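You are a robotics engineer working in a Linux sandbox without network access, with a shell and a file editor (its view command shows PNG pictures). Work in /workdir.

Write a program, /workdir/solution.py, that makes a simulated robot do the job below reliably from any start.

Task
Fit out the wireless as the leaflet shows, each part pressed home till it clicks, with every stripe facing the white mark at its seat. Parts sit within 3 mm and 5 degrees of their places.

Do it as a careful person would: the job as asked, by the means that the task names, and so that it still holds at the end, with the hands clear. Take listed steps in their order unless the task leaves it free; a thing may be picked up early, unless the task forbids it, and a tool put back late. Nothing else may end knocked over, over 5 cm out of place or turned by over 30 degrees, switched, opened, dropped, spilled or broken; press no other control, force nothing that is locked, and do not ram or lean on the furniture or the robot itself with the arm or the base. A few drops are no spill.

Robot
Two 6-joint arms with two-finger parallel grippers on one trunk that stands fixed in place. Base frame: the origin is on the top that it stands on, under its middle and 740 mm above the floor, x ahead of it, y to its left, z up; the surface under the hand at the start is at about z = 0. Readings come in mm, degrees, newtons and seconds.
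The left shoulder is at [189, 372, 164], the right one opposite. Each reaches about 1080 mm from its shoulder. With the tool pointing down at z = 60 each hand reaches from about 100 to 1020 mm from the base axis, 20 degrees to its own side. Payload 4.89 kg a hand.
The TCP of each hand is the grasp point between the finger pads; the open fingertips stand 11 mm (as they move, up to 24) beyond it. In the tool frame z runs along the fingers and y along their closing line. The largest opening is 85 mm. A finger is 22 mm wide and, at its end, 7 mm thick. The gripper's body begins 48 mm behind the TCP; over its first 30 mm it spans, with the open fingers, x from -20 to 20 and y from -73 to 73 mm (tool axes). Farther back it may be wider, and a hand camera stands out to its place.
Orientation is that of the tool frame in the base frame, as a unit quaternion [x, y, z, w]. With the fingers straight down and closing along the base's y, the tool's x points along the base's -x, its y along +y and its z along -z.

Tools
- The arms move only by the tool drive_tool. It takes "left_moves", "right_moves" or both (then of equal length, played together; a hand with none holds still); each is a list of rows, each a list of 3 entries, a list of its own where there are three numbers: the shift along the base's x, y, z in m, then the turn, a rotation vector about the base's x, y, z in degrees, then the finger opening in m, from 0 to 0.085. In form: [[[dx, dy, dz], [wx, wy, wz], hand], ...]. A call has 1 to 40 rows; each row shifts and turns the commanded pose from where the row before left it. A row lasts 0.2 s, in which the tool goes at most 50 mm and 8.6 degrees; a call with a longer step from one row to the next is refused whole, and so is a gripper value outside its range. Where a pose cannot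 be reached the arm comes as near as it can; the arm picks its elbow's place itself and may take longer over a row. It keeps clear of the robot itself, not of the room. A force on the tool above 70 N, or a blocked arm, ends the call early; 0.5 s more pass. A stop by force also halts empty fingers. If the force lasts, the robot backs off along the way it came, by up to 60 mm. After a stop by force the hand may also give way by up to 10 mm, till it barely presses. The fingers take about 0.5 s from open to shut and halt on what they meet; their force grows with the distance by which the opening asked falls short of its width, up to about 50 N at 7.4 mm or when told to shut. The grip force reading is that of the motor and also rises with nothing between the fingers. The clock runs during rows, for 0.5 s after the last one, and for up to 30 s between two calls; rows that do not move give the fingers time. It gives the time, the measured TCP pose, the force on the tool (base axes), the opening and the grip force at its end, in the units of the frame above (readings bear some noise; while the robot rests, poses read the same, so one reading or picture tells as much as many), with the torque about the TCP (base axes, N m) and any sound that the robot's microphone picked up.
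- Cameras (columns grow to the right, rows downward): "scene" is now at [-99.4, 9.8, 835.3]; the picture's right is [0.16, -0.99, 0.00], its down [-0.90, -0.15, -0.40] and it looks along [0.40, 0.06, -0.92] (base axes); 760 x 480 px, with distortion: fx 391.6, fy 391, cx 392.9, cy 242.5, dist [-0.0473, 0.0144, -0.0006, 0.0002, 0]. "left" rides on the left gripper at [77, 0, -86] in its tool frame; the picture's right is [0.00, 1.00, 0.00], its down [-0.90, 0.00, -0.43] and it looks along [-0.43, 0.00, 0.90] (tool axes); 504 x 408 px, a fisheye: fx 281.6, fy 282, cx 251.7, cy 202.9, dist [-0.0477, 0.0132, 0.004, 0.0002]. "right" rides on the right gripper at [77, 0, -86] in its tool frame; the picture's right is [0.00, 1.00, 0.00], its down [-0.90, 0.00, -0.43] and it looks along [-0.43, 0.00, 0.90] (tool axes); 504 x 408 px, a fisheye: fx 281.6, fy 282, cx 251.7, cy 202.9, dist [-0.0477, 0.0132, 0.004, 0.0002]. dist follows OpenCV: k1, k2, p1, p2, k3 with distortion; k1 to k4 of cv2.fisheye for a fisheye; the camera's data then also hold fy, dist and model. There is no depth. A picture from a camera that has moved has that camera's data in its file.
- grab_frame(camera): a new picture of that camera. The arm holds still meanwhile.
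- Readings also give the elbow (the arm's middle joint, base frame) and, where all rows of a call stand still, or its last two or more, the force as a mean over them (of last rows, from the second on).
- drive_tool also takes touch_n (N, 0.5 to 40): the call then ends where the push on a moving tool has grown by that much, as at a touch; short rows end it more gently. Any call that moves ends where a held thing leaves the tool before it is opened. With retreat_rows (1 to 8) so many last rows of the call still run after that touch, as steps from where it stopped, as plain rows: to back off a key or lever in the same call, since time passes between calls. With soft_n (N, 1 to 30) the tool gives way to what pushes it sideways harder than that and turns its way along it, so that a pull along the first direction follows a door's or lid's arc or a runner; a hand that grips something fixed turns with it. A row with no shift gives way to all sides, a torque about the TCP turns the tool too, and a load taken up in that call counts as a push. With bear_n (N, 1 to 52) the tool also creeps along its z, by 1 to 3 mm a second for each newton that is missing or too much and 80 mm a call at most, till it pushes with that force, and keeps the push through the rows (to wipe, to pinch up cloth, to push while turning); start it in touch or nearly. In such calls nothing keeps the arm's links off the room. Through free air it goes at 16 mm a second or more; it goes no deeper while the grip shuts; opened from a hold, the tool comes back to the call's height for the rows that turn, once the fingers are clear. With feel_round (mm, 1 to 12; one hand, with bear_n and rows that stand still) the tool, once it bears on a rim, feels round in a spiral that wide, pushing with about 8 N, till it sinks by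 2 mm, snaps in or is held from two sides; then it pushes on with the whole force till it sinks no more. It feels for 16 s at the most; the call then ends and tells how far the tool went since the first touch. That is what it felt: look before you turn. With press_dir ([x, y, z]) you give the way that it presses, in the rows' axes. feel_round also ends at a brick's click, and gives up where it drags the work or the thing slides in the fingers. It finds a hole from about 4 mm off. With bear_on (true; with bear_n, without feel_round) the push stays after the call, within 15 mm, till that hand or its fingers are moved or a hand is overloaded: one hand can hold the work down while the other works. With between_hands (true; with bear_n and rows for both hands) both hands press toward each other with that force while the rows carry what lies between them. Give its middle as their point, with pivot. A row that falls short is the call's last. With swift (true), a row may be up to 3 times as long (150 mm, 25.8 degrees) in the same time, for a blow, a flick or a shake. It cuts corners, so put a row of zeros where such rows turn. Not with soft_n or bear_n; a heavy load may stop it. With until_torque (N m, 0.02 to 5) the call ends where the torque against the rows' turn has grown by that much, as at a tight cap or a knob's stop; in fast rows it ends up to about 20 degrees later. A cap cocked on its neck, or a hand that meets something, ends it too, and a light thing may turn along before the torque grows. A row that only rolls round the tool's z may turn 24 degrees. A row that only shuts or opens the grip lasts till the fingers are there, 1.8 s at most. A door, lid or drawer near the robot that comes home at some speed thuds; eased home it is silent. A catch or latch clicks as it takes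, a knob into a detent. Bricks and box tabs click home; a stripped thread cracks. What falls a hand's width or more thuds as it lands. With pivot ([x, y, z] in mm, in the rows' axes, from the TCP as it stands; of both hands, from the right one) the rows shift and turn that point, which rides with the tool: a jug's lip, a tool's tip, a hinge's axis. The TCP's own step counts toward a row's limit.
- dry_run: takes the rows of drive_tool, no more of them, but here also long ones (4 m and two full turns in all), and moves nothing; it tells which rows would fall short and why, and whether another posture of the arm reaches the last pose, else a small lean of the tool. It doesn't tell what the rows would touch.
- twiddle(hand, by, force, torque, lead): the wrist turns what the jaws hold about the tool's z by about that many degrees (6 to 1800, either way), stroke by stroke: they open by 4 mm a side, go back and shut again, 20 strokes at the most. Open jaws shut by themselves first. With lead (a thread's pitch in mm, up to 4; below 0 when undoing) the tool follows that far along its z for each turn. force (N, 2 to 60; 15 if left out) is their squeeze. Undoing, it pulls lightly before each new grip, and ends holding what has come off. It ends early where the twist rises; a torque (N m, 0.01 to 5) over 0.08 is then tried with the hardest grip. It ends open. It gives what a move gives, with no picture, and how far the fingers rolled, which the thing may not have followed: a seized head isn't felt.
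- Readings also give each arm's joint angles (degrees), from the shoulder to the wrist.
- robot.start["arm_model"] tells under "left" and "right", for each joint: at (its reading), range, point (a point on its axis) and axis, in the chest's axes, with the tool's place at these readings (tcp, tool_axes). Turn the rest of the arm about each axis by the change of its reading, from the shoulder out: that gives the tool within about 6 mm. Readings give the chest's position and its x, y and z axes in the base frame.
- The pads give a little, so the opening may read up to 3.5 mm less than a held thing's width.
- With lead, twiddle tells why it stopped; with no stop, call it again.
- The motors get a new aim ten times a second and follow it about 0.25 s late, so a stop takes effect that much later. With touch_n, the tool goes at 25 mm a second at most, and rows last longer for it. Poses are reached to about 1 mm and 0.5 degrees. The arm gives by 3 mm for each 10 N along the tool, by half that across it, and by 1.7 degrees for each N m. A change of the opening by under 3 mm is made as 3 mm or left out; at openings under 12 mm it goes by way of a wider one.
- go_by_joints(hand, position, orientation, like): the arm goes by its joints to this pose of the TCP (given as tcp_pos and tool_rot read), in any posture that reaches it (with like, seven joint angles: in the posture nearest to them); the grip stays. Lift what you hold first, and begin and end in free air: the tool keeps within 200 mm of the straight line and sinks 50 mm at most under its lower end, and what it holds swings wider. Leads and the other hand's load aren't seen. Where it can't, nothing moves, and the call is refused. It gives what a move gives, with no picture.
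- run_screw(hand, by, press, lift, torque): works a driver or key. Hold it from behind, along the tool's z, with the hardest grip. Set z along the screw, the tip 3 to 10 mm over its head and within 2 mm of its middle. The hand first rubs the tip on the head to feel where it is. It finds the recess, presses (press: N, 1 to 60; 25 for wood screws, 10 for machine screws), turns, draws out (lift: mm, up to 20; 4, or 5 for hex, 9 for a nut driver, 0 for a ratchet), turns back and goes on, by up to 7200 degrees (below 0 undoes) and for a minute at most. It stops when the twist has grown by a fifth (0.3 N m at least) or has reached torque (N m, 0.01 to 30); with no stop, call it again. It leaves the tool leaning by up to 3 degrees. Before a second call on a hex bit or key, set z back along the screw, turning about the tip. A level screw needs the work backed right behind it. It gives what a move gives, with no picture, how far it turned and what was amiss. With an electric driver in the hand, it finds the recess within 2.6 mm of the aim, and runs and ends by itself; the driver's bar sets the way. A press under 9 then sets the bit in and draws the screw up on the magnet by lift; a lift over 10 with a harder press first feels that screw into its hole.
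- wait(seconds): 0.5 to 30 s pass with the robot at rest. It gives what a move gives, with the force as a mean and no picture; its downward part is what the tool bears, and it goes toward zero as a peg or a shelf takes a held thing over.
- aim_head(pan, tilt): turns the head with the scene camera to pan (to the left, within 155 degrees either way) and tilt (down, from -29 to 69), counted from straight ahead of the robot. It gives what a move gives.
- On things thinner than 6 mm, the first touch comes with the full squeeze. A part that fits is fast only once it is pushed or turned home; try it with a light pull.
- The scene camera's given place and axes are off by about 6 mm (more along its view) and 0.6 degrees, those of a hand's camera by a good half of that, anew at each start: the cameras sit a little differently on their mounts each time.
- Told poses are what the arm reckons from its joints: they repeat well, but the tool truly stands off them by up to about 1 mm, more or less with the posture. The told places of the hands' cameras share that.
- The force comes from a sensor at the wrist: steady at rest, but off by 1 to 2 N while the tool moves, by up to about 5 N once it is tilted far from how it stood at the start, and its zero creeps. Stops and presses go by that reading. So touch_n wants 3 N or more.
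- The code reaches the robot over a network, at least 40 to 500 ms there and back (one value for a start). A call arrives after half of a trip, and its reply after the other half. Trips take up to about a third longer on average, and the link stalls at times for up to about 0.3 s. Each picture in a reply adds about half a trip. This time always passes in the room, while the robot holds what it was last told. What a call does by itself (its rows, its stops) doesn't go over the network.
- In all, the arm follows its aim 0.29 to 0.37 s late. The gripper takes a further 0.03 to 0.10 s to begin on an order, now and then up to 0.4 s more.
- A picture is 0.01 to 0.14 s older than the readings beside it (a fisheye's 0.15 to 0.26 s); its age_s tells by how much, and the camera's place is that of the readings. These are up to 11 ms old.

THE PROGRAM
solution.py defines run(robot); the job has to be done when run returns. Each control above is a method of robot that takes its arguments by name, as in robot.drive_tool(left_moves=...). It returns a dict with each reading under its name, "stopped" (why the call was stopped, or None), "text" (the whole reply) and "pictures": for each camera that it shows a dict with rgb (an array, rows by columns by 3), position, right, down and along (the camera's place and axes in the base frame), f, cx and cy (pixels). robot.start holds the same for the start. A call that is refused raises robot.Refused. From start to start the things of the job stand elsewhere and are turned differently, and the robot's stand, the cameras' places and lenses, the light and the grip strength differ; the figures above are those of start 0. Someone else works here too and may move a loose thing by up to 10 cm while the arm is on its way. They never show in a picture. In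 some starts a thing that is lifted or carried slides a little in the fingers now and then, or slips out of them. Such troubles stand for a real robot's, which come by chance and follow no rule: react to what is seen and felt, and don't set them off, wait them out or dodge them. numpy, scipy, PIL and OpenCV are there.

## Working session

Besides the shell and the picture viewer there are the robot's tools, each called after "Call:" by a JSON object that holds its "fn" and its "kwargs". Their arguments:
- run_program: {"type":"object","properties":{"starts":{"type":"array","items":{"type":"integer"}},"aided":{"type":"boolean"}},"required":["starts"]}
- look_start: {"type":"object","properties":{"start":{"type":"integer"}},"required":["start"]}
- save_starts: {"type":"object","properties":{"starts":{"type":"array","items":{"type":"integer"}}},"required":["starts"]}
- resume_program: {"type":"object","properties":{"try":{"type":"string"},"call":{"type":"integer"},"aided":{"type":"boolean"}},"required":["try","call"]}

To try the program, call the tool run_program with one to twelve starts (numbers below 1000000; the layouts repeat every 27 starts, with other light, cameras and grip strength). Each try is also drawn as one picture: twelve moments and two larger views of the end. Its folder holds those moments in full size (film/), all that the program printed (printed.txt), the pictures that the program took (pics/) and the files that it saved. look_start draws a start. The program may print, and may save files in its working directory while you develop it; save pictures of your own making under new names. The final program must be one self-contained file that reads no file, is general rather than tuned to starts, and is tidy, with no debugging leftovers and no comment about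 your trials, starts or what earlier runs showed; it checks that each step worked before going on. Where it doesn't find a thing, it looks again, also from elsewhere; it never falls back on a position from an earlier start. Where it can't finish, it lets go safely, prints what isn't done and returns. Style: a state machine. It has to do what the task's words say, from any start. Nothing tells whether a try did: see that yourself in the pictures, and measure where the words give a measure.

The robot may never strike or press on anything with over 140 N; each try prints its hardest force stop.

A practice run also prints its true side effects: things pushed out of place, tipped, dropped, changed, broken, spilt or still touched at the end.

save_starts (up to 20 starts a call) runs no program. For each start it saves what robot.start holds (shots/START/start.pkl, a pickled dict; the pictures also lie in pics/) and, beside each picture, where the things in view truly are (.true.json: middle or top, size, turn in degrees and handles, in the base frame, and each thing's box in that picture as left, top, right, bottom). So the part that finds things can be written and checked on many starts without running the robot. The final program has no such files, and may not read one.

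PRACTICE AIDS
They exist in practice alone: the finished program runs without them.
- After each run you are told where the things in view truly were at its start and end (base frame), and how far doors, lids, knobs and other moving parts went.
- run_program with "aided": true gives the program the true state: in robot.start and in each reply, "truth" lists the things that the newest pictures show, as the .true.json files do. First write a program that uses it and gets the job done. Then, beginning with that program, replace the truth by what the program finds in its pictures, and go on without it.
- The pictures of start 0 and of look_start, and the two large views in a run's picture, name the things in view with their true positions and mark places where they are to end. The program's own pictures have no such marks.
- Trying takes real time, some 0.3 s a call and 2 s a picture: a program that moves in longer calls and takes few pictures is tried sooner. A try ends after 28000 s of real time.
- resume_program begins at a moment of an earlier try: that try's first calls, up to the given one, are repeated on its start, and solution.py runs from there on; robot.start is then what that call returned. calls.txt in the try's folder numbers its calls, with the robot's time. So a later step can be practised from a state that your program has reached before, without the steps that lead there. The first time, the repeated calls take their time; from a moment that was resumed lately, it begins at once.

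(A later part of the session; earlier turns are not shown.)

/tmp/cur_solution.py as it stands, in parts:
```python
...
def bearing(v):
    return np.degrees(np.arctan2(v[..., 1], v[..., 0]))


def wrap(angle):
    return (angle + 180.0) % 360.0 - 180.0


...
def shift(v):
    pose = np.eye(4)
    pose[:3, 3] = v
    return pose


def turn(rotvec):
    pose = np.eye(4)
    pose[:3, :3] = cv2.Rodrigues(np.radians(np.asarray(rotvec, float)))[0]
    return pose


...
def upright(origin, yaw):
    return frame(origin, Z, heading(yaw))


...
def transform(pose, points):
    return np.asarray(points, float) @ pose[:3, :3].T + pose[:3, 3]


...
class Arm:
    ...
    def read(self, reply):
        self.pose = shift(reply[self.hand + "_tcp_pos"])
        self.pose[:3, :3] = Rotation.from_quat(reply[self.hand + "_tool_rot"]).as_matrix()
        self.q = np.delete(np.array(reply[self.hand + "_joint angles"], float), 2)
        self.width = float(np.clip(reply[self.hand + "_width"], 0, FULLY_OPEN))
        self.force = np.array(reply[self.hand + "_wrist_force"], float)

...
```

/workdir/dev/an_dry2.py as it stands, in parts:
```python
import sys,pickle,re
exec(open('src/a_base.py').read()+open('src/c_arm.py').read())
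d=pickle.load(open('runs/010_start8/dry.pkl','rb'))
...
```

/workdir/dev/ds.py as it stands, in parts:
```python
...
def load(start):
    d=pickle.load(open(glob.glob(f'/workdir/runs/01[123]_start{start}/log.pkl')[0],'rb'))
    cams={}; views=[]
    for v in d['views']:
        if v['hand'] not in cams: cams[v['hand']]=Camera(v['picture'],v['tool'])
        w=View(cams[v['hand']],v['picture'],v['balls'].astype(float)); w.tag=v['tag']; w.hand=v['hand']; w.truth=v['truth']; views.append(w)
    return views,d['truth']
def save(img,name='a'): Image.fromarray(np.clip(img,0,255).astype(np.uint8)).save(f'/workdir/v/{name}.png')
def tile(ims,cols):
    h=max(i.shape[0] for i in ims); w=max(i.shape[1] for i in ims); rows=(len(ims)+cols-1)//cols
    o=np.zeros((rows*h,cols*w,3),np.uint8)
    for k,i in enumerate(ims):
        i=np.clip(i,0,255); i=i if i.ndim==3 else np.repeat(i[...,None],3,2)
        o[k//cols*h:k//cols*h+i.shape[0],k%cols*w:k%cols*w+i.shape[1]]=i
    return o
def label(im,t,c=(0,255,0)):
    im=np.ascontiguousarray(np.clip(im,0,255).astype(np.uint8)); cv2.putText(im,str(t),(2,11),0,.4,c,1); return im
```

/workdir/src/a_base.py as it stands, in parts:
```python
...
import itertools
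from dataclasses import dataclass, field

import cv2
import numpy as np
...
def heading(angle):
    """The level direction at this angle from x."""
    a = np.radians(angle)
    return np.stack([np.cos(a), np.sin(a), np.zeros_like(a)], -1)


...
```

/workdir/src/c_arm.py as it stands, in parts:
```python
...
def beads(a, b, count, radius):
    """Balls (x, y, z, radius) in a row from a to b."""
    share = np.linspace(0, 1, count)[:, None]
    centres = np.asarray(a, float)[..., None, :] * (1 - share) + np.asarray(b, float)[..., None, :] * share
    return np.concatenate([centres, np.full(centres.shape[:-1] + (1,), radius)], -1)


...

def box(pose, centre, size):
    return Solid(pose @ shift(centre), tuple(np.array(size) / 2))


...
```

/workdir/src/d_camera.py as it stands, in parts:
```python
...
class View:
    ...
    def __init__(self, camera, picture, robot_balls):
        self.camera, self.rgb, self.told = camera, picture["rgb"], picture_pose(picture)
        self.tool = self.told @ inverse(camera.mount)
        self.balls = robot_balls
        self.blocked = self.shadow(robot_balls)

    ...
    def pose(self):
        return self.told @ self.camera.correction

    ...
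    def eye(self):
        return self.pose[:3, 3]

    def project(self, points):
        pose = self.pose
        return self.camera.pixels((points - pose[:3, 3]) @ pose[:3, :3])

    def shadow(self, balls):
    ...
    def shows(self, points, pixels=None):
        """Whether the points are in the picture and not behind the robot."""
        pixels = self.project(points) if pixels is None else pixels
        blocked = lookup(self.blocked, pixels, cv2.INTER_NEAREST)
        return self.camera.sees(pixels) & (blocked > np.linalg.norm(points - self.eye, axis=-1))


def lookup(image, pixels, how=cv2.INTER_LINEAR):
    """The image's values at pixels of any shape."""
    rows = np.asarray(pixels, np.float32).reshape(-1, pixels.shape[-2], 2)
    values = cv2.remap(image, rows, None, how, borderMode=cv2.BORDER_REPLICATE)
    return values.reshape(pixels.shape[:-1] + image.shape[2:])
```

View /workdir/v/a.png

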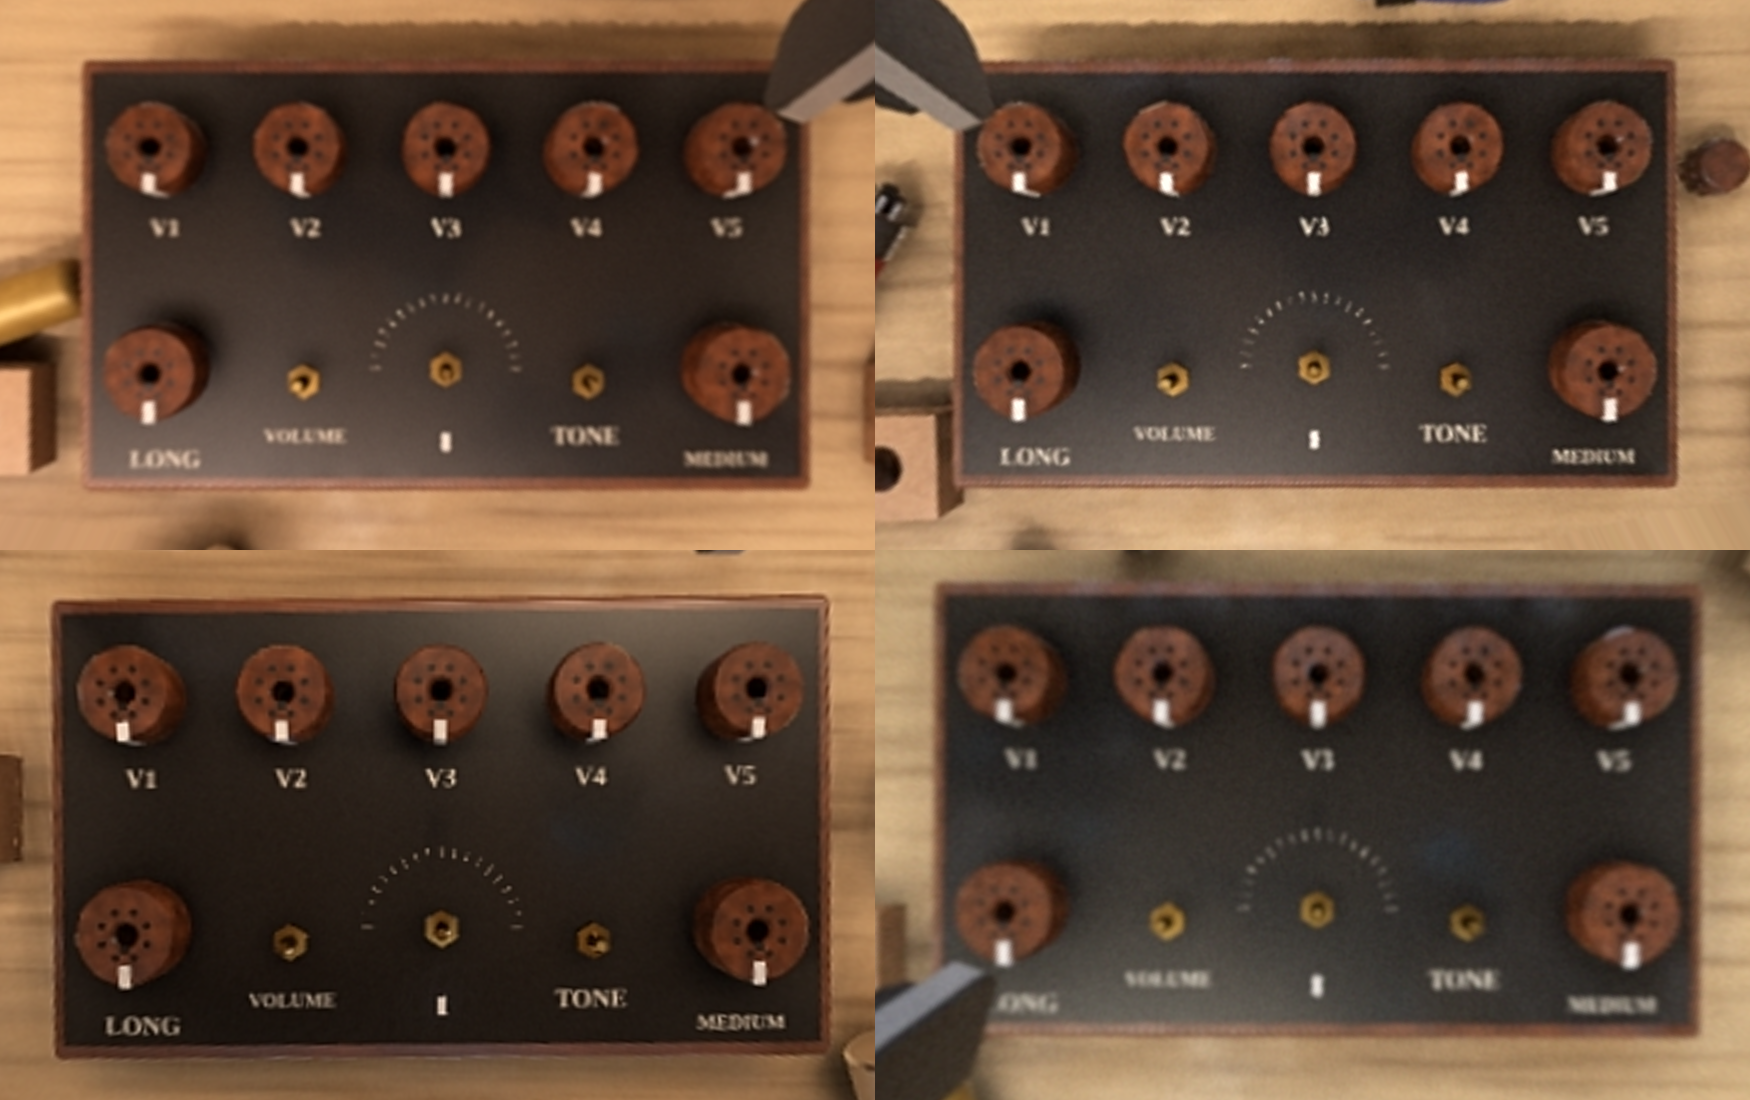

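```bash
cd /workdir && python3 - <<'EOF'
s=open('src/a_base.py').read()
s=s.replace("from dataclasses import dataclass, field\n","from dataclasses import dataclass\nfrom functools import cached_property\n")
s+='''

def grid(xs, ys, z=0.0):
    """Points on a level grid: a row for each y, a column for each x."""
    return np.stack(np.meshgrid(xs, ys, [z]), -1)[:, :, 0].astype(float)
'''
open('src/a_base.py','w').write(s)
s=open('src/c_arm.py').read()
s=s.replace('''

def box(pose''','''
    def hides(self, eye, points):
        """Whether the box stands between the eye and the points."""
        start = (points - self.pose[:3, 3]) @ self.pose[:3, :3]
        way = (eye - points) @ self.pose[:3, :3] + 1e-9
        middle, spread = -start / way, np.abs(self.half / way)
        enter, leave = (middle - spread).max(-1), (middle + spread).min(-1)
        return (enter < leave) & (leave > 0) & (enter < 1)


def box(pose''')
s+='''COLUMN_BALLS = np.concatenate([beads([60, y, 25], [60, y, 190], 7, 60) for y in (-420, 420)]
                              + [beads([15, 0, 30], [-60, 0, 400], 9, 38)])
'''
open('src/c_arm.py','w').write(s)
s=open('src/d_camera.py').read()
s=s.replace("self.blocked = self.shadow(robot_balls)","self.blocked = self.shadow(np.concatenate([robot_balls, COLUMN_BALLS]))")
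s=s.replace('''

def lookup(''','''
    @cached_property
    def tones(self):
        """Log brightness, redness and blueness of each pixel, less those of the bench's wood near it."""
        tones = np.log(self.rgb + np.float32(6)) @ np.float32([[1 / 3, 1, 0], [1 / 3, -1, -1], [1 / 3, 0, 1]])
        bench = grid(np.arange(0, 680, 20), np.arange(-600, 600, 20))
        samples = lookup(tones, self.project(bench))[self.shows(bench)]
        samples = samples[np.all(np.abs(samples - WOOD_TONES) < [1.0, 0.14, 0.12], 1)]
        usual = np.median(samples, 0) if len(samples) > 10 else WOOD_TONES
        wood, small = usual, cv2.resize(tones, None, fx=0.25, fy=0.25, interpolation=cv2.INTER_AREA)
        for limits, blur in (([1.0, 0.08, 0.11], 16), ([0.9, 0.055, 0.09], 9), ([0.8, 0.045, 0.08], 5)):
            mask = np.all(np.abs(small - wood) < limits, 2, keepdims=True).astype(np.float32)
            sums = cv2.GaussianBlur(np.concatenate([small * mask, mask], 2), (0, 0), blur)
            wood = (sums[..., :3] + 0.03 * wood) / (sums[..., 3:] + 0.03)
        return tones - cv2.resize(wood.astype(np.float32), tones.shape[1::-1])


WOOD_TONES = np.array([4.95, 0.2, -0.32])


def lookup(''')
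open('src/d_camera.py','w').write(s)
EOF
cat > src/f_sight.py <<'EOF'


# ---------------------------------------------------------------- finding things by their colours

COLOURS = {  # tones relative to the wood, and how far they spread
    "wood": ([0.0, 0.0, 0.0], [0.25, 0.026, 0.045]),
    "rack": ([0.0, 0.075, 0.03], [0.2, 0.03, 0.05]),
    "cream": ([0.08, -0.09, 0.04], [0.16, 0.025, 0.04]),
    "black": ([-1.2, -0.1, 0.21], [0.35, 0.07, 0.08]),
    "grey": ([-0.25, -0.15, 0.27], [0.25, 0.045, 0.05]),
    "glass": ([-0.03, -0.09, 0.16], [0.18, 0.04, 0.05]),
    "white": ([0.35, -0.15, 0.26], [0.22, 0.045, 0.06]),
    "red": ([-0.7, 0.72, 0.17], [0.3, 0.17, 0.08]),
    "gold": ([-0.33, 0.05, -0.34], [0.28, 0.05, 0.1]),
    "green": ([-0.76, -0.68, -0.21], [0.3, 0.18, 0.1]),
    "orange": ([-0.55, 0.42, -0.35], [0.3, 0.08, 0.11]),
    "blue": ([-0.7, -0.4, 0.73], [0.3, 0.13, 0.13]),
    "brown": ([-0.8, 0.27, -0.01], [0.3, 0.08, 0.09])}


def colour_shares(tones):
    """How likely each colour is, given the tones."""
    odds = {}
    for name, (mean, spread) in COLOURS.items():
        off = np.square((tones - np.float32(mean)) / np.float32(spread)) @ np.ones(3, np.float32)
        odds[name] = np.float32(np.prod(spread) ** -0.5) / (1 + off / 6) ** 5
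    total = sum(odds.values()) + 0.01
    return {name: value / total for name, value in odds.items()}


def patch(x_range, y_range, step=4.0):
    """Points (x, y) that cover a rectangle."""
    xs, ys = (np.linspace(a, b, int(abs(b - a) / step) + 1) for a, b in (x_range, y_range))
    return grid(xs, ys).reshape(-1, 3)[:, :2]


def ring(radius, count=16, centre=(0, 0)):
    return heading(np.arange(count) * 360 / count)[:, :2] * radius + centre


def border(half_x, half_y, step=12.0):
    return np.concatenate([patch((-half_x, half_x), (y, y), step) for y in (-half_y, half_y)]
                          + [patch((x, x), (-half_y, half_y), step) for x in (-half_x, half_x)])


class Map:
    """The colours that the views show on a level plane, seen from above."""

    def __init__(self, views, height, area, step, hiding=()):
        self.origin, self.step = np.array([area[0], area[2]], float), step
        self.cells = grid(np.arange(area[0], area[1], step), np.arange(area[2], area[3], step), height)
        total, weights = np.zeros(self.cells.shape, np.float32), np.zeros(self.cells.shape[:2], np.float32)
        for view in views:
            distance = np.linalg.norm(self.cells - view.eye, axis=2)
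            near = distance < 2.0 * (view.eye[2] - height)
            points = self.cells[near]
            if len(points):
                pixels = view.project(points)
                seen = view.shows(points, pixels)
                for solid in hiding:
                    seen &= ~solid.hides(view.eye, points)
                weight = seen * ((view.eye[2] - height) / distance[near]) ** 8 * (400 / distance[near]) ** 5
                total[near] += lookup(view.tones, pixels) * weight[:, None]
                weights[near] += weight
        self.seen = weights > 0
        self.tones = total / (weights[..., None] + 1e-12)
        self.shares = {name: share * self.seen for name, share in colour_shares(self.tones).items()}

    def layer(self, colours):
        return sum(self.shares[name] for name in colours.split())

    def scores(self, pattern, places):
        """How well a pattern (points, colours, weight) fits at each of the places (x, y, yaw)."""
        along = heading(places[:, 2]).astype(np.float32)[:, None, :2] / self.step
        centres = ((places[:, None, :2] - self.origin) / self.step).astype(np.float32)
        score = 0.0
        for points, colours, weight in pattern:
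            points = points.astype(np.float32)
            pixels = centres + along * points[:, :1] + along[..., ::-1] * np.float32([-1, 1]) * points[:, 1:]
            score = score + weight * lookup(self.layer(colours), pixels).mean(1)
        return score

    def best(self, pattern, spacing, yaws):
        """The score and the place (x, y, yaw) where the pattern fits best; its origin has its first colour."""
        stride = max(1, round(spacing / self.step))
        likely = cv2.blur(self.layer(pattern[0][1]), (2 * stride + 1,) * 2)[::stride, ::stride].ravel()
        order = np.argsort(-likely)[:min(1200, max(1, np.sum(likely > 0.2)))]
        centres = self.cells[::stride, ::stride, :2].reshape(-1, 2)[order]
        places = np.concatenate([np.repeat(centres, len(yaws), 0), np.tile(yaws, len(centres))[:, None]], 1)
        places = places[np.argsort(-self.scores(pattern, places))[:6]]
        steps = np.array(list(itertools.product((-1, 0, 1), repeat=3))) * [spacing, spacing, np.ptp(yaws[:2])]
        for scale in (0.6, 0.4, 0.25, 0.12):
            trials = places[:, None] + scale * steps
            scores = self.scores(pattern, trials.reshape(-1, 3)).reshape(len(places), -1)
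            places = trials[np.arange(len(places)), scores.argmax(1)]
        return scores.max(), places[scores.max(1).argmax()]

    def erase(self, solids):
        for solid in solids:
            near = np.all(np.abs(self.cells - solid.pose[:3, 3]) < np.linalg.norm(solid.half), 2)
            near[near] = solid.distance(self.cells[near]) < 0
            for share in self.shares.values():
                share[near] = 0
EOF
python3 - <<'EOF'
s=open('/workdir/src/d_camera.py').read()
s=s.replace('''    rows = np.asarray(pixels, np.float32).reshape(-1, pixels.shape[-2], 2)
    values = cv2.remap(image, rows, None, how, borderMode=cv2.BORDER_REPLICATE)
    return values.reshape(pixels.shape[:-1] + image.shape[2:])
''','''    count = pixels.size // 2
    rows = np.zeros((count // 512 + 1, 512, 2), np.float32)
    rows.reshape(-1, 2)[:count] = pixels.reshape(-1, 2)
    values = cv2.remap(image, rows, None, how, borderMode=cv2.BORDER_REPLICATE)
    return values.reshape((-1,) + image.shape[2:])[:count].reshape(pixels.shape[:-1] + image.shape[2:])
''')
open('/workdir/src/d_camera.py','w').write(s)
EOF
cat >> dev/ds.py <<'EOF'
PAL=dict(wood=(90,70,40),rack=(255,150,200),cream=(255,255,120),black=(0,0,0),grey=(140,140,140),glass=(150,230,230),white=(255,255,255),red=(255,0,0),gold=(230,180,0),green=(0,220,0),orange=(255,110,0),blue=(0,60,255),brown=(140,0,140))
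def paint(m): return sum(m.shares[k][...,None]*np.array(c) for k,c in PAL.items()).transpose(1,0,2)[::-1,::-1]
def tfind(T,n): return [t for t in T if n in t['name'] and 'tilt' in t]
EOF
cat > /tmp/t/m5.py <<'EOF'
exec(open('/workdir/dev/ds.py').read())
ims=[]
for st in map(int,sys.argv[1:]):
    views,T=load(st); t0=time.time()
    m=Map([v for v in views if v.tag=='survey'],18,(-60,790,-880,880),2.5); print(time.time()-t0)
    ims.append(label(paint(m),st))
save(tile(ims,3))
EOF
python3 /tmp/t/m5.py 0 2 6 10 14 16 19 20 26
```

```text
1.0334844589233398
0.8544180393218994
0.9149820804595947
0.8480494022369385
0.7950260639190674
0.7813072204589844
0.867983341217041
0.8835616111755371
0.9446871280670166
```

View /workdir/v/a.png

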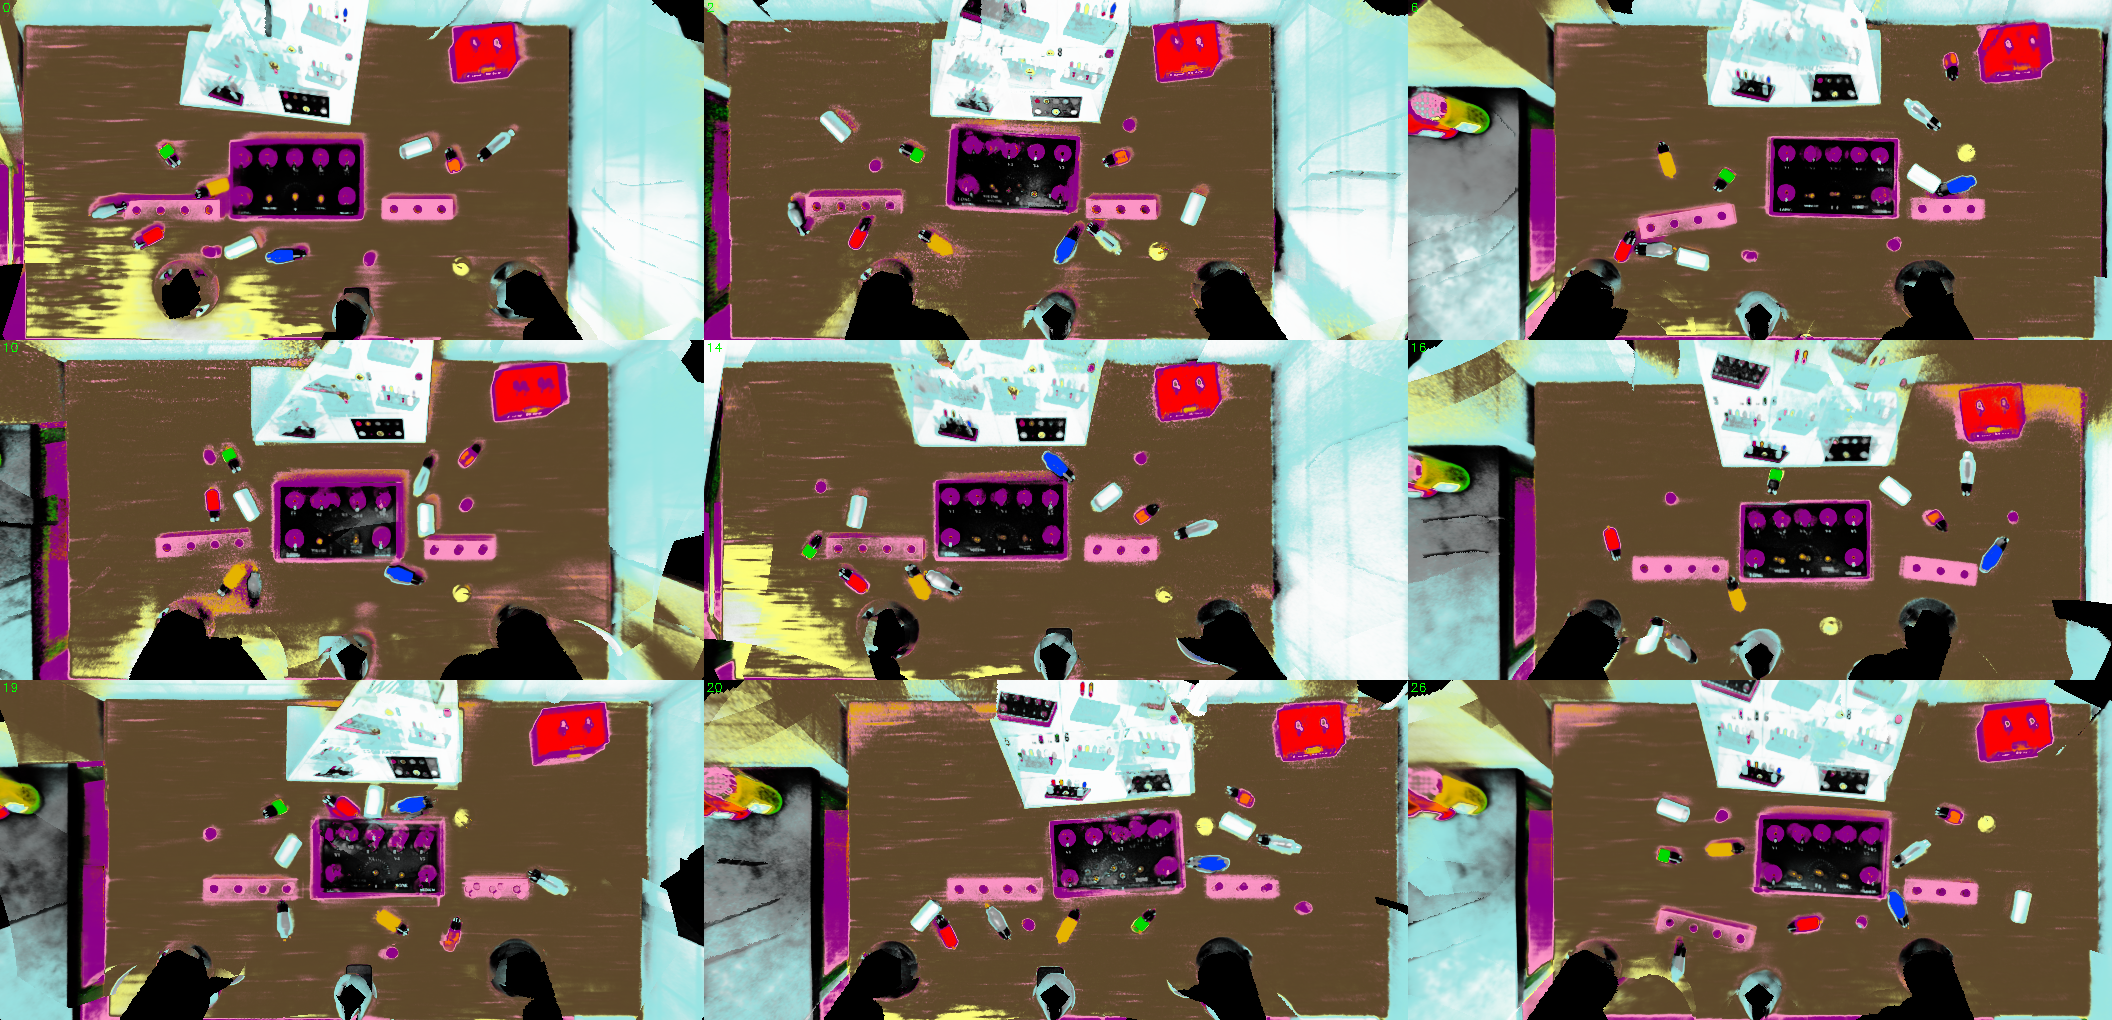

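```bash
cd /workdir && cat > src/g_case.py <<'EOF'


# ---------------------------------------------------------------- the case, and the cameras' true seats

PLATE, SOCKET_TOP = 50.0, 65.0
SOCKETS = [(x, 50.0) for x in (-120.0, -60.0, 0.0, 60.0, 120.0)] + [(-120.0, -42.0), (120.0, -42.0)]
PRINTS = ([(x, 17.0, 10, 7) for x, _ in SOCKETS[:5]]  # middle and half size of the labels on the plate
          + [(-120.0, -81.0, 19, 6), (120.0, -81.0, 21, 6), (-60.0, -71.0, 20, 6), (60.0, -71.0, 18, 6),
             (0.0, -73.0, 7, 8), (0.0, -17.0, 22, 9)])
GRAIN = 0.5
CASE_PATTERN = [(patch((-145, 145), (-80, 80), 20), "black grey brown", 0.4),
                (border(170, 105), "wood rack cream", 0.4), (border(152, 87), "wood rack cream", -0.4),
                (np.concatenate([ring(9, 4, socket) for socket in SOCKETS]), "brown", 0.2)]


@dataclass
class Landmark:
    centre: np.ndarray
    image: np.ndarray

    def points(self, reach=0.0):
        half_y, half_x = (np.array(self.image.shape) - 1) / 2 * GRAIN + reach
        return self.centre + grid(np.arange(-half_x, half_x + 0.1, GRAIN), np.arange(-half_y, half_y + 0.1, GRAIN))

    def spot(self, view, case, reach, solids):
        """The pixel at which the view shows this mark, or None."""
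        points = transform(case, self.points(reach))
        core = transform(case, self.points()[::8, ::8].reshape(-1, 3))
        if not view.shows(core).all() or any(solid.hides(view.eye, core).any() for solid in solids):
            return None
        fit = cv2.matchTemplate(lookup(view.grey, view.project(points)), self.image, cv2.TM_CCOEFF_NORMED)
        row, col = np.unravel_index(fit.argmax(), fit.shape)
        if fit.max() < 0.65 or not (0 < row < len(fit) - 1 and 0 < col < len(fit) - 1):
            return None
        offset = np.array([col + summit(fit[row, col - 1:col + 2]), row + summit(fit[row - 1:row + 2, col]), 0])
        return view.project(transform(case, self.centre + offset * GRAIN - [reach, reach, 0]))


def summit(three):
    """Where the parabola through three values has its top, counted from the middle one."""
    return (three[0] - three[2]) / (2 * (three[0] - 2 * three[1] + three[2]) - 1e-9)


def socket_landmark(x, y):
    """A socket from above: the middle hole, the eight pin holes and the white mark."""
    mark = Landmark(np.array([x, y, SOCKET_TOP]), np.zeros((57, 49), np.float32))
    p = (mark.points() - mark.centre)[..., :2]
    holes = np.linalg.norm(p[:, :, None] - heading(22.5 + 45 * np.arange(8))[:, :2] * 8.8, axis=3).min(2)
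    mark.image[np.linalg.norm(p, axis=2) < 4.4] = -1.0
    mark.image[holes < 1.4] = -0.6
    mark.image[(np.abs(p[..., 0]) < 2.3) & (p[..., 1] < (-10.5 if y > 0 else -12.5))] = 1.0
    mark.image = cv2.GaussianBlur(mark.image, (0, 0), 1.3)
    return mark


def learn_prints(views, case, solids):
    """The labels on the plate as these views show them, to find the case by once its sockets are filled."""
    marks = []
    for x, y, half_x, half_y in PRINTS:
        mark = Landmark(np.array([x, y, PLATE]), np.zeros((int(2 * half_y / GRAIN) + 1, int(2 * half_x / GRAIN) + 1)))
        points = transform(case, mark.points())
        images = [lookup(view.grey, view.project(points)) for view in views
                  if view.shows(points).all() and not any(solid.hides(view.eye, points).any() for solid in solids)]
        if images:
            mark.image = np.mean(images, 0)
            marks.append(mark)
    return marks


def fit_case(views, case, marks, solids=(), reaches=(14, 3), calibrate=False):
    """The case's pose from its landmarks, or None. With calibrate, the cameras are corrected too."""
    cameras = list({view.camera for view in views}) if calibrate else []

    def settle(x, start):
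        for camera, c in zip(cameras, x[3:].reshape(-1, 6)):
            camera.correction = shift(c[:3]) @ turn(c[3:])
        return start @ upright([x[0], x[1], 0], x[2])

    x, start = np.zeros(3 + 6 * len(cameras)), case
    for reach in reaches:
        found = [[(mark.centre, mark.spot(view, case, reach, solids)) for mark in marks] for view in views]
        found = [(view, *map(np.array, zip(*[pair for pair in pairs if pair[1] is not None])))
                 for view, pairs in zip(views, found) if any(pair[1] is not None for pair in pairs)]
        if not found:
            return None

        def misfit(x):
            pose = settle(x, start)
            errors = [(view.project(transform(pose, points)) - pixels).ravel() for view, points, pixels in found]
            return np.concatenate(errors + [(x[3:].reshape(-1, 6) / [10, 10, 10, 1, 1, 1]).ravel(), x[:3] / 100])

        x = least_squares(misfit, x, loss="soft_l1", f_scale=0.5).x
        case = settle(x, start)
    errors = np.linalg.norm(misfit(x)[:-len(x)].reshape(-1, 2), axis=1)
    fit_case.errors = errors; fit_case.x = x
    return case if np.sum(errors < 1.5) >= max(3, 0.6 * len(errors)) else None
EOF
python3 - <<'EOF'
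s=open('/workdir/src/d_camera.py').read()
s=s.replace('''    @cached_property
    def tones(self):''','''    @cached_property
    def grey(self):
        return np.log(self.rgb.mean(2, dtype=np.float32) + 20)

    @cached_property
    def tones(self):''')
open('/workdir/src/d_camera.py','w').write(s)
EOF
cat >> dev/ds.py <<'EOF'
AREA=(-60,790,-880,880)
def calibrated(st,verbose=False):
    views,T=load(st); cv=[v for v in views if v.tag=='case']
    m=Map([v for v in views if v.tag=='survey'],PLATE,AREA,5)
    sc,p=m.best(CASE_PATTERN,15,np.arange(0,360,8))
    marks=[socket_landmark(*s) for s in SOCKETS]
    c0=upright([p[0],p[1],0],p[2]); case=fit_case(cv,c0,marks,calibrate=True)
    if verbose:
        t=tfind(cv[0].truth,'case')[0]; e=fit_case.errors
        print(st,'coarse %.2f'%sc,np.round(p-[*t['centre'][:2],0],0)[:2],round(wrap(p[2]-t['yaw'])),'fine',None if case is None else (np.round(case[:2,3]-t['centre'][:2],1),round(wrap(bearing(case[:3,0])-t['yaw']),2)),len(e),'med %.2f max %.2f'%(np.median(e),e.max()),np.round(fit_case.x[3:],1))
    return views,T,case
EOF
cat > /tmp/t/m6.py <<'EOF'
exec(open('/workdir/dev/ds.py').read())
np.set_printoptions(linewidth=200,suppress=True)
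for st in range(27): calibrated(st,True)
EOF
time python3 /tmp/t/m6.py
```

```text
0 coarse 0.89 [ 9. -8.] 0 fine (array([ 1.9, -0.3]), np.float64(-0.18)) 38 med 0.65 max 0.95 [ 2.2 -0.7 -3.5  0.1  0.1  0.3  2.6  2.6 -4.1  0.1 -0.1 -0.2]
1 coarse 0.83 [ 7. -2.] -2 fine (array([1.3, 2.3]), np.float64(0.15)) 36 med 0.47 max 0.85 [-1.2  1.   2.4  0.  -0.3  0.  -1.8  0.8  1.3  0.3 -0.  -0.1]
2 coarse 0.88 [3. 5.] -1 fine (array([2. , 0.3]), np.float64(-0.23)) 37 med 0.32 max 0.62 [-0.9 -0.   6.3  0.   0.  -0.3 -2.   2.3  1.  -0.   0.2  0.3]
3 coarse 0.90 [ 8. -7.] 2 fine (array([ 2. , -0.7]), np.float64(0.11)) 39 med 0.30 max 0.68 [ 0.  -0.5 -4.7 -0.3 -0.  -0.1  1.9  0.5  4.9 -0.2 -0.1  0. ]
4 coarse 0.90 [-1.  2.] 0 fine (array([-0. ,  2.7]), np.float64(0.11)) 39 med 0.63 max 1.14 [ 1.3 -0.4 -2.6 -0.2  0.1  0.2 -1.1  2.  -6.   0.  -0.  -0.1]
5 coarse 0.79 [  2. -13.] -2 fine (array([-1.1,  2.7]), np.float64(0.76)) 40 med 0.33 max 0.68 [ 1.7 -0.5 -2.   0.   0.  -0.2  2.3  2.5 -3.2 -0.1 -0.3  0.1]
6 coarse 0.90 [-1.  5.] 1 fine (array([ 1.4, -0. ]), np.float64(-0.18)) 39 med 0.49 max 0.73 [-0.3  1.3 -6.1 -0.2  0.1  0.1  1.9 -0.  -4.4  0.   0.1 -0.2]
7 coarse 0.84 [3. 1.] 0 fine (array([-2.6,  0.3]), np.float64(0.36)) 38 med 0.55 max 0.96 [ 3.4  1.9 -3.8 -0.1 -0.  -0.3  0.9  1.4 -1.5  0.   0.1  0.1]
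8 coarse 0.87 [0. 0.] 0 fine (array([1.7, 0.7]), np.float64(-0.05)) 39 med 0.42 max 0.90 [ 2.7  0.9  1.6  0.3  0.1  0.1  3.3 -3.4  0.4  0.2 -0.4 -0.1]
9 coarse 0.86 [1. 2.] 1 fine (array([1.9, 1.1]), np.float64(0.23)) 37 med 0.39 max 0.89 [-0.4  4.  -1.7 -0.   0.2  0.3  1.4 -1.   0.1 -0.1 -0.2 -0.1]
10 coarse 0.78 [7. 0.] 0 fine (array([ 2.2, -0.4]), np.float64(0.14)) 40 med 0.55 max 0.79 [ 4.6 -0.1  1.1  0.4 -0.1 -0.2 -2.5  1.4 -3.3  0.  -0.1  0.1]
11 coarse 0.90 [ 1. -4.] 0 fine (array([ 2.4, -0.9]), np.float64(0.15)) 39 med 0.61 max 1.02 [-5.1 -1.6  1.2  0.3  0.1  0.2  1.   1.9 -0.7 -0.   0.1 -0.2]
12 coarse 0.78 [4. 0.] 0 fine (array([ 1.4, -0.1]), np.float64(-0.17)) 40 med 0.80 max 1.33 [ 2.5  0.3 -2.3  0.1  0.   0.1  0.4  0.8  0.1  0.   0.1  0. ]
13 coarse 0.87 [-4. 10.] 0 fine (array([1.8, 0.9]), np.float64(0.06)) 40 med 0.25 max 0.51 [ 0.9  1.4 -9.6 -0.1 -0.   0.1 -1.8  2.6 -9.1 -0.1  0.  -0.2]
14 coarse 0.88 [ 7. -4.] 1 fine (array([2.1, 1. ]), np.float64(0.27)) 38 med 0.38 max 0.74 [ 0.1 -1.6 -2.4 -0.1  0.2  0.3 -1.6  1.1  3.1  0.1 -0.1 -0.4]
15 coarse 0.88 [0. 3.] -1 fine (array([ 2.1, -0.1]), np.float64(0.15)) 38 med 0.49 max 0.95 [-3.2 -0.3 -4.3  0.3 -0.5 -0.1  1.7  4.1  3.6  0.2  0.2  0.2]
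16 coarse 0.83 [6. 2.] 0 fine (array([2.3, 0.3]), np.float64(-0.08)) 39 med 0.56 max 0.99 [ 0.5  6.7 -2.7 -0.1 -0.  -0.2  0.6  2.  -2.5 -0.2  0.1  0. ]
17 coarse 0.85 [3. 2.] -1 fine (array([ 1.7, -0.3]), np.float64(0.2)) 40 med 0.44 max 0.81 [-0.   2.2 -6.4 -0.1 -0.1 -0.1  4.4  2.6 -1.1 -0.2  0.1  0.1]
18 coarse 0.70 [ 11. -17.] 0 fine None 1 med 0.00 max 0.00 [ 0.  -0.  -0.   0.  -0.   0.  -0.1  0.   0.  -0.  -0.  -0. ]
19 coarse 0.70 [  2. -11.] 1 fine (array([1.9, 0.1]), np.float64(-0.4)) 40 med 0.90 max 1.60 [ 5.7 -3.9 -5.2  0.2  0.4  0.2 -2.  -0.1 -0.4 -0.1 -0.3 -0. ]
20 coarse 0.81 [5. 4.] 1 fine (array([ 2.8, -1. ]), np.float64(0.42)) 38 med 0.34 max 0.83 [ 3.2  1.4 10.1 -0.2  0.1 -0.1 -2.1 -1.4  3.7  0.2 -0.2 -0. ]
21 coarse 0.86 [1. 1.] 0 fine (array([-2.5, -0.5]), np.float64(0.43)) 37 med 0.73 max 1.17 [ 2.3  4.4 -1.5  0.1 -0.2  0.1  3.2 -3.7  7.3 -0.2 -0.  -0. ]
22 coarse 0.84 [-1. -2.] 0 fine (array([ 0.8, -2.2]), np.float64(-0.05)) 38 med 0.54 max 1.13 [ 0.   2.2 -0.8  0.  -0.2  0.1  1.3  2.1  2.6 -0.   0.2 -0.2]
23 coarse 0.76 [  3. -13.] -3 fine (array([-0.8, -1.7]), np.float64(0.28)) 37 med 0.56 max 1.34 [-1.8 -0.2  2.2 -0.4  0.2 -0.1  0.5 -0.4  0.5  0.1  0.1  0. ]
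24 coarse 0.78 [8. 4.] -1 fine (array([1.6, 0.6]), np.float64(0.2)) 39 med 0.47 max 0.78 [ 1.1  0.  -1.1 -0.1  0.2  0.   0.8  2.  -0.5 -0.2 -0.1 -0.1]
25 coarse 0.81 [ 2. -3.] 0 fine (array([2.6, 0.5]), np.float64(0.32)) 40 med 0.34 max 0.60 [ 1.1  2.7  4.1 -0.   0.3  0.1 -0.6  0.2 -7.8 -0.  -0.1 -0.1]
26 coarse 0.88 [11.  0.] 2 fine (array([ 2. , -0.6]), np.float64(0.14)) 39 med 0.39 max 0.80 [ 0.6  0.9  0.1 -0.1  0.4  0.  -1.1 -0.9 -0.1  0.1 -0.   0.2]
real	0m35.101s
user	0m33.950s
sys	0m3.485s
```

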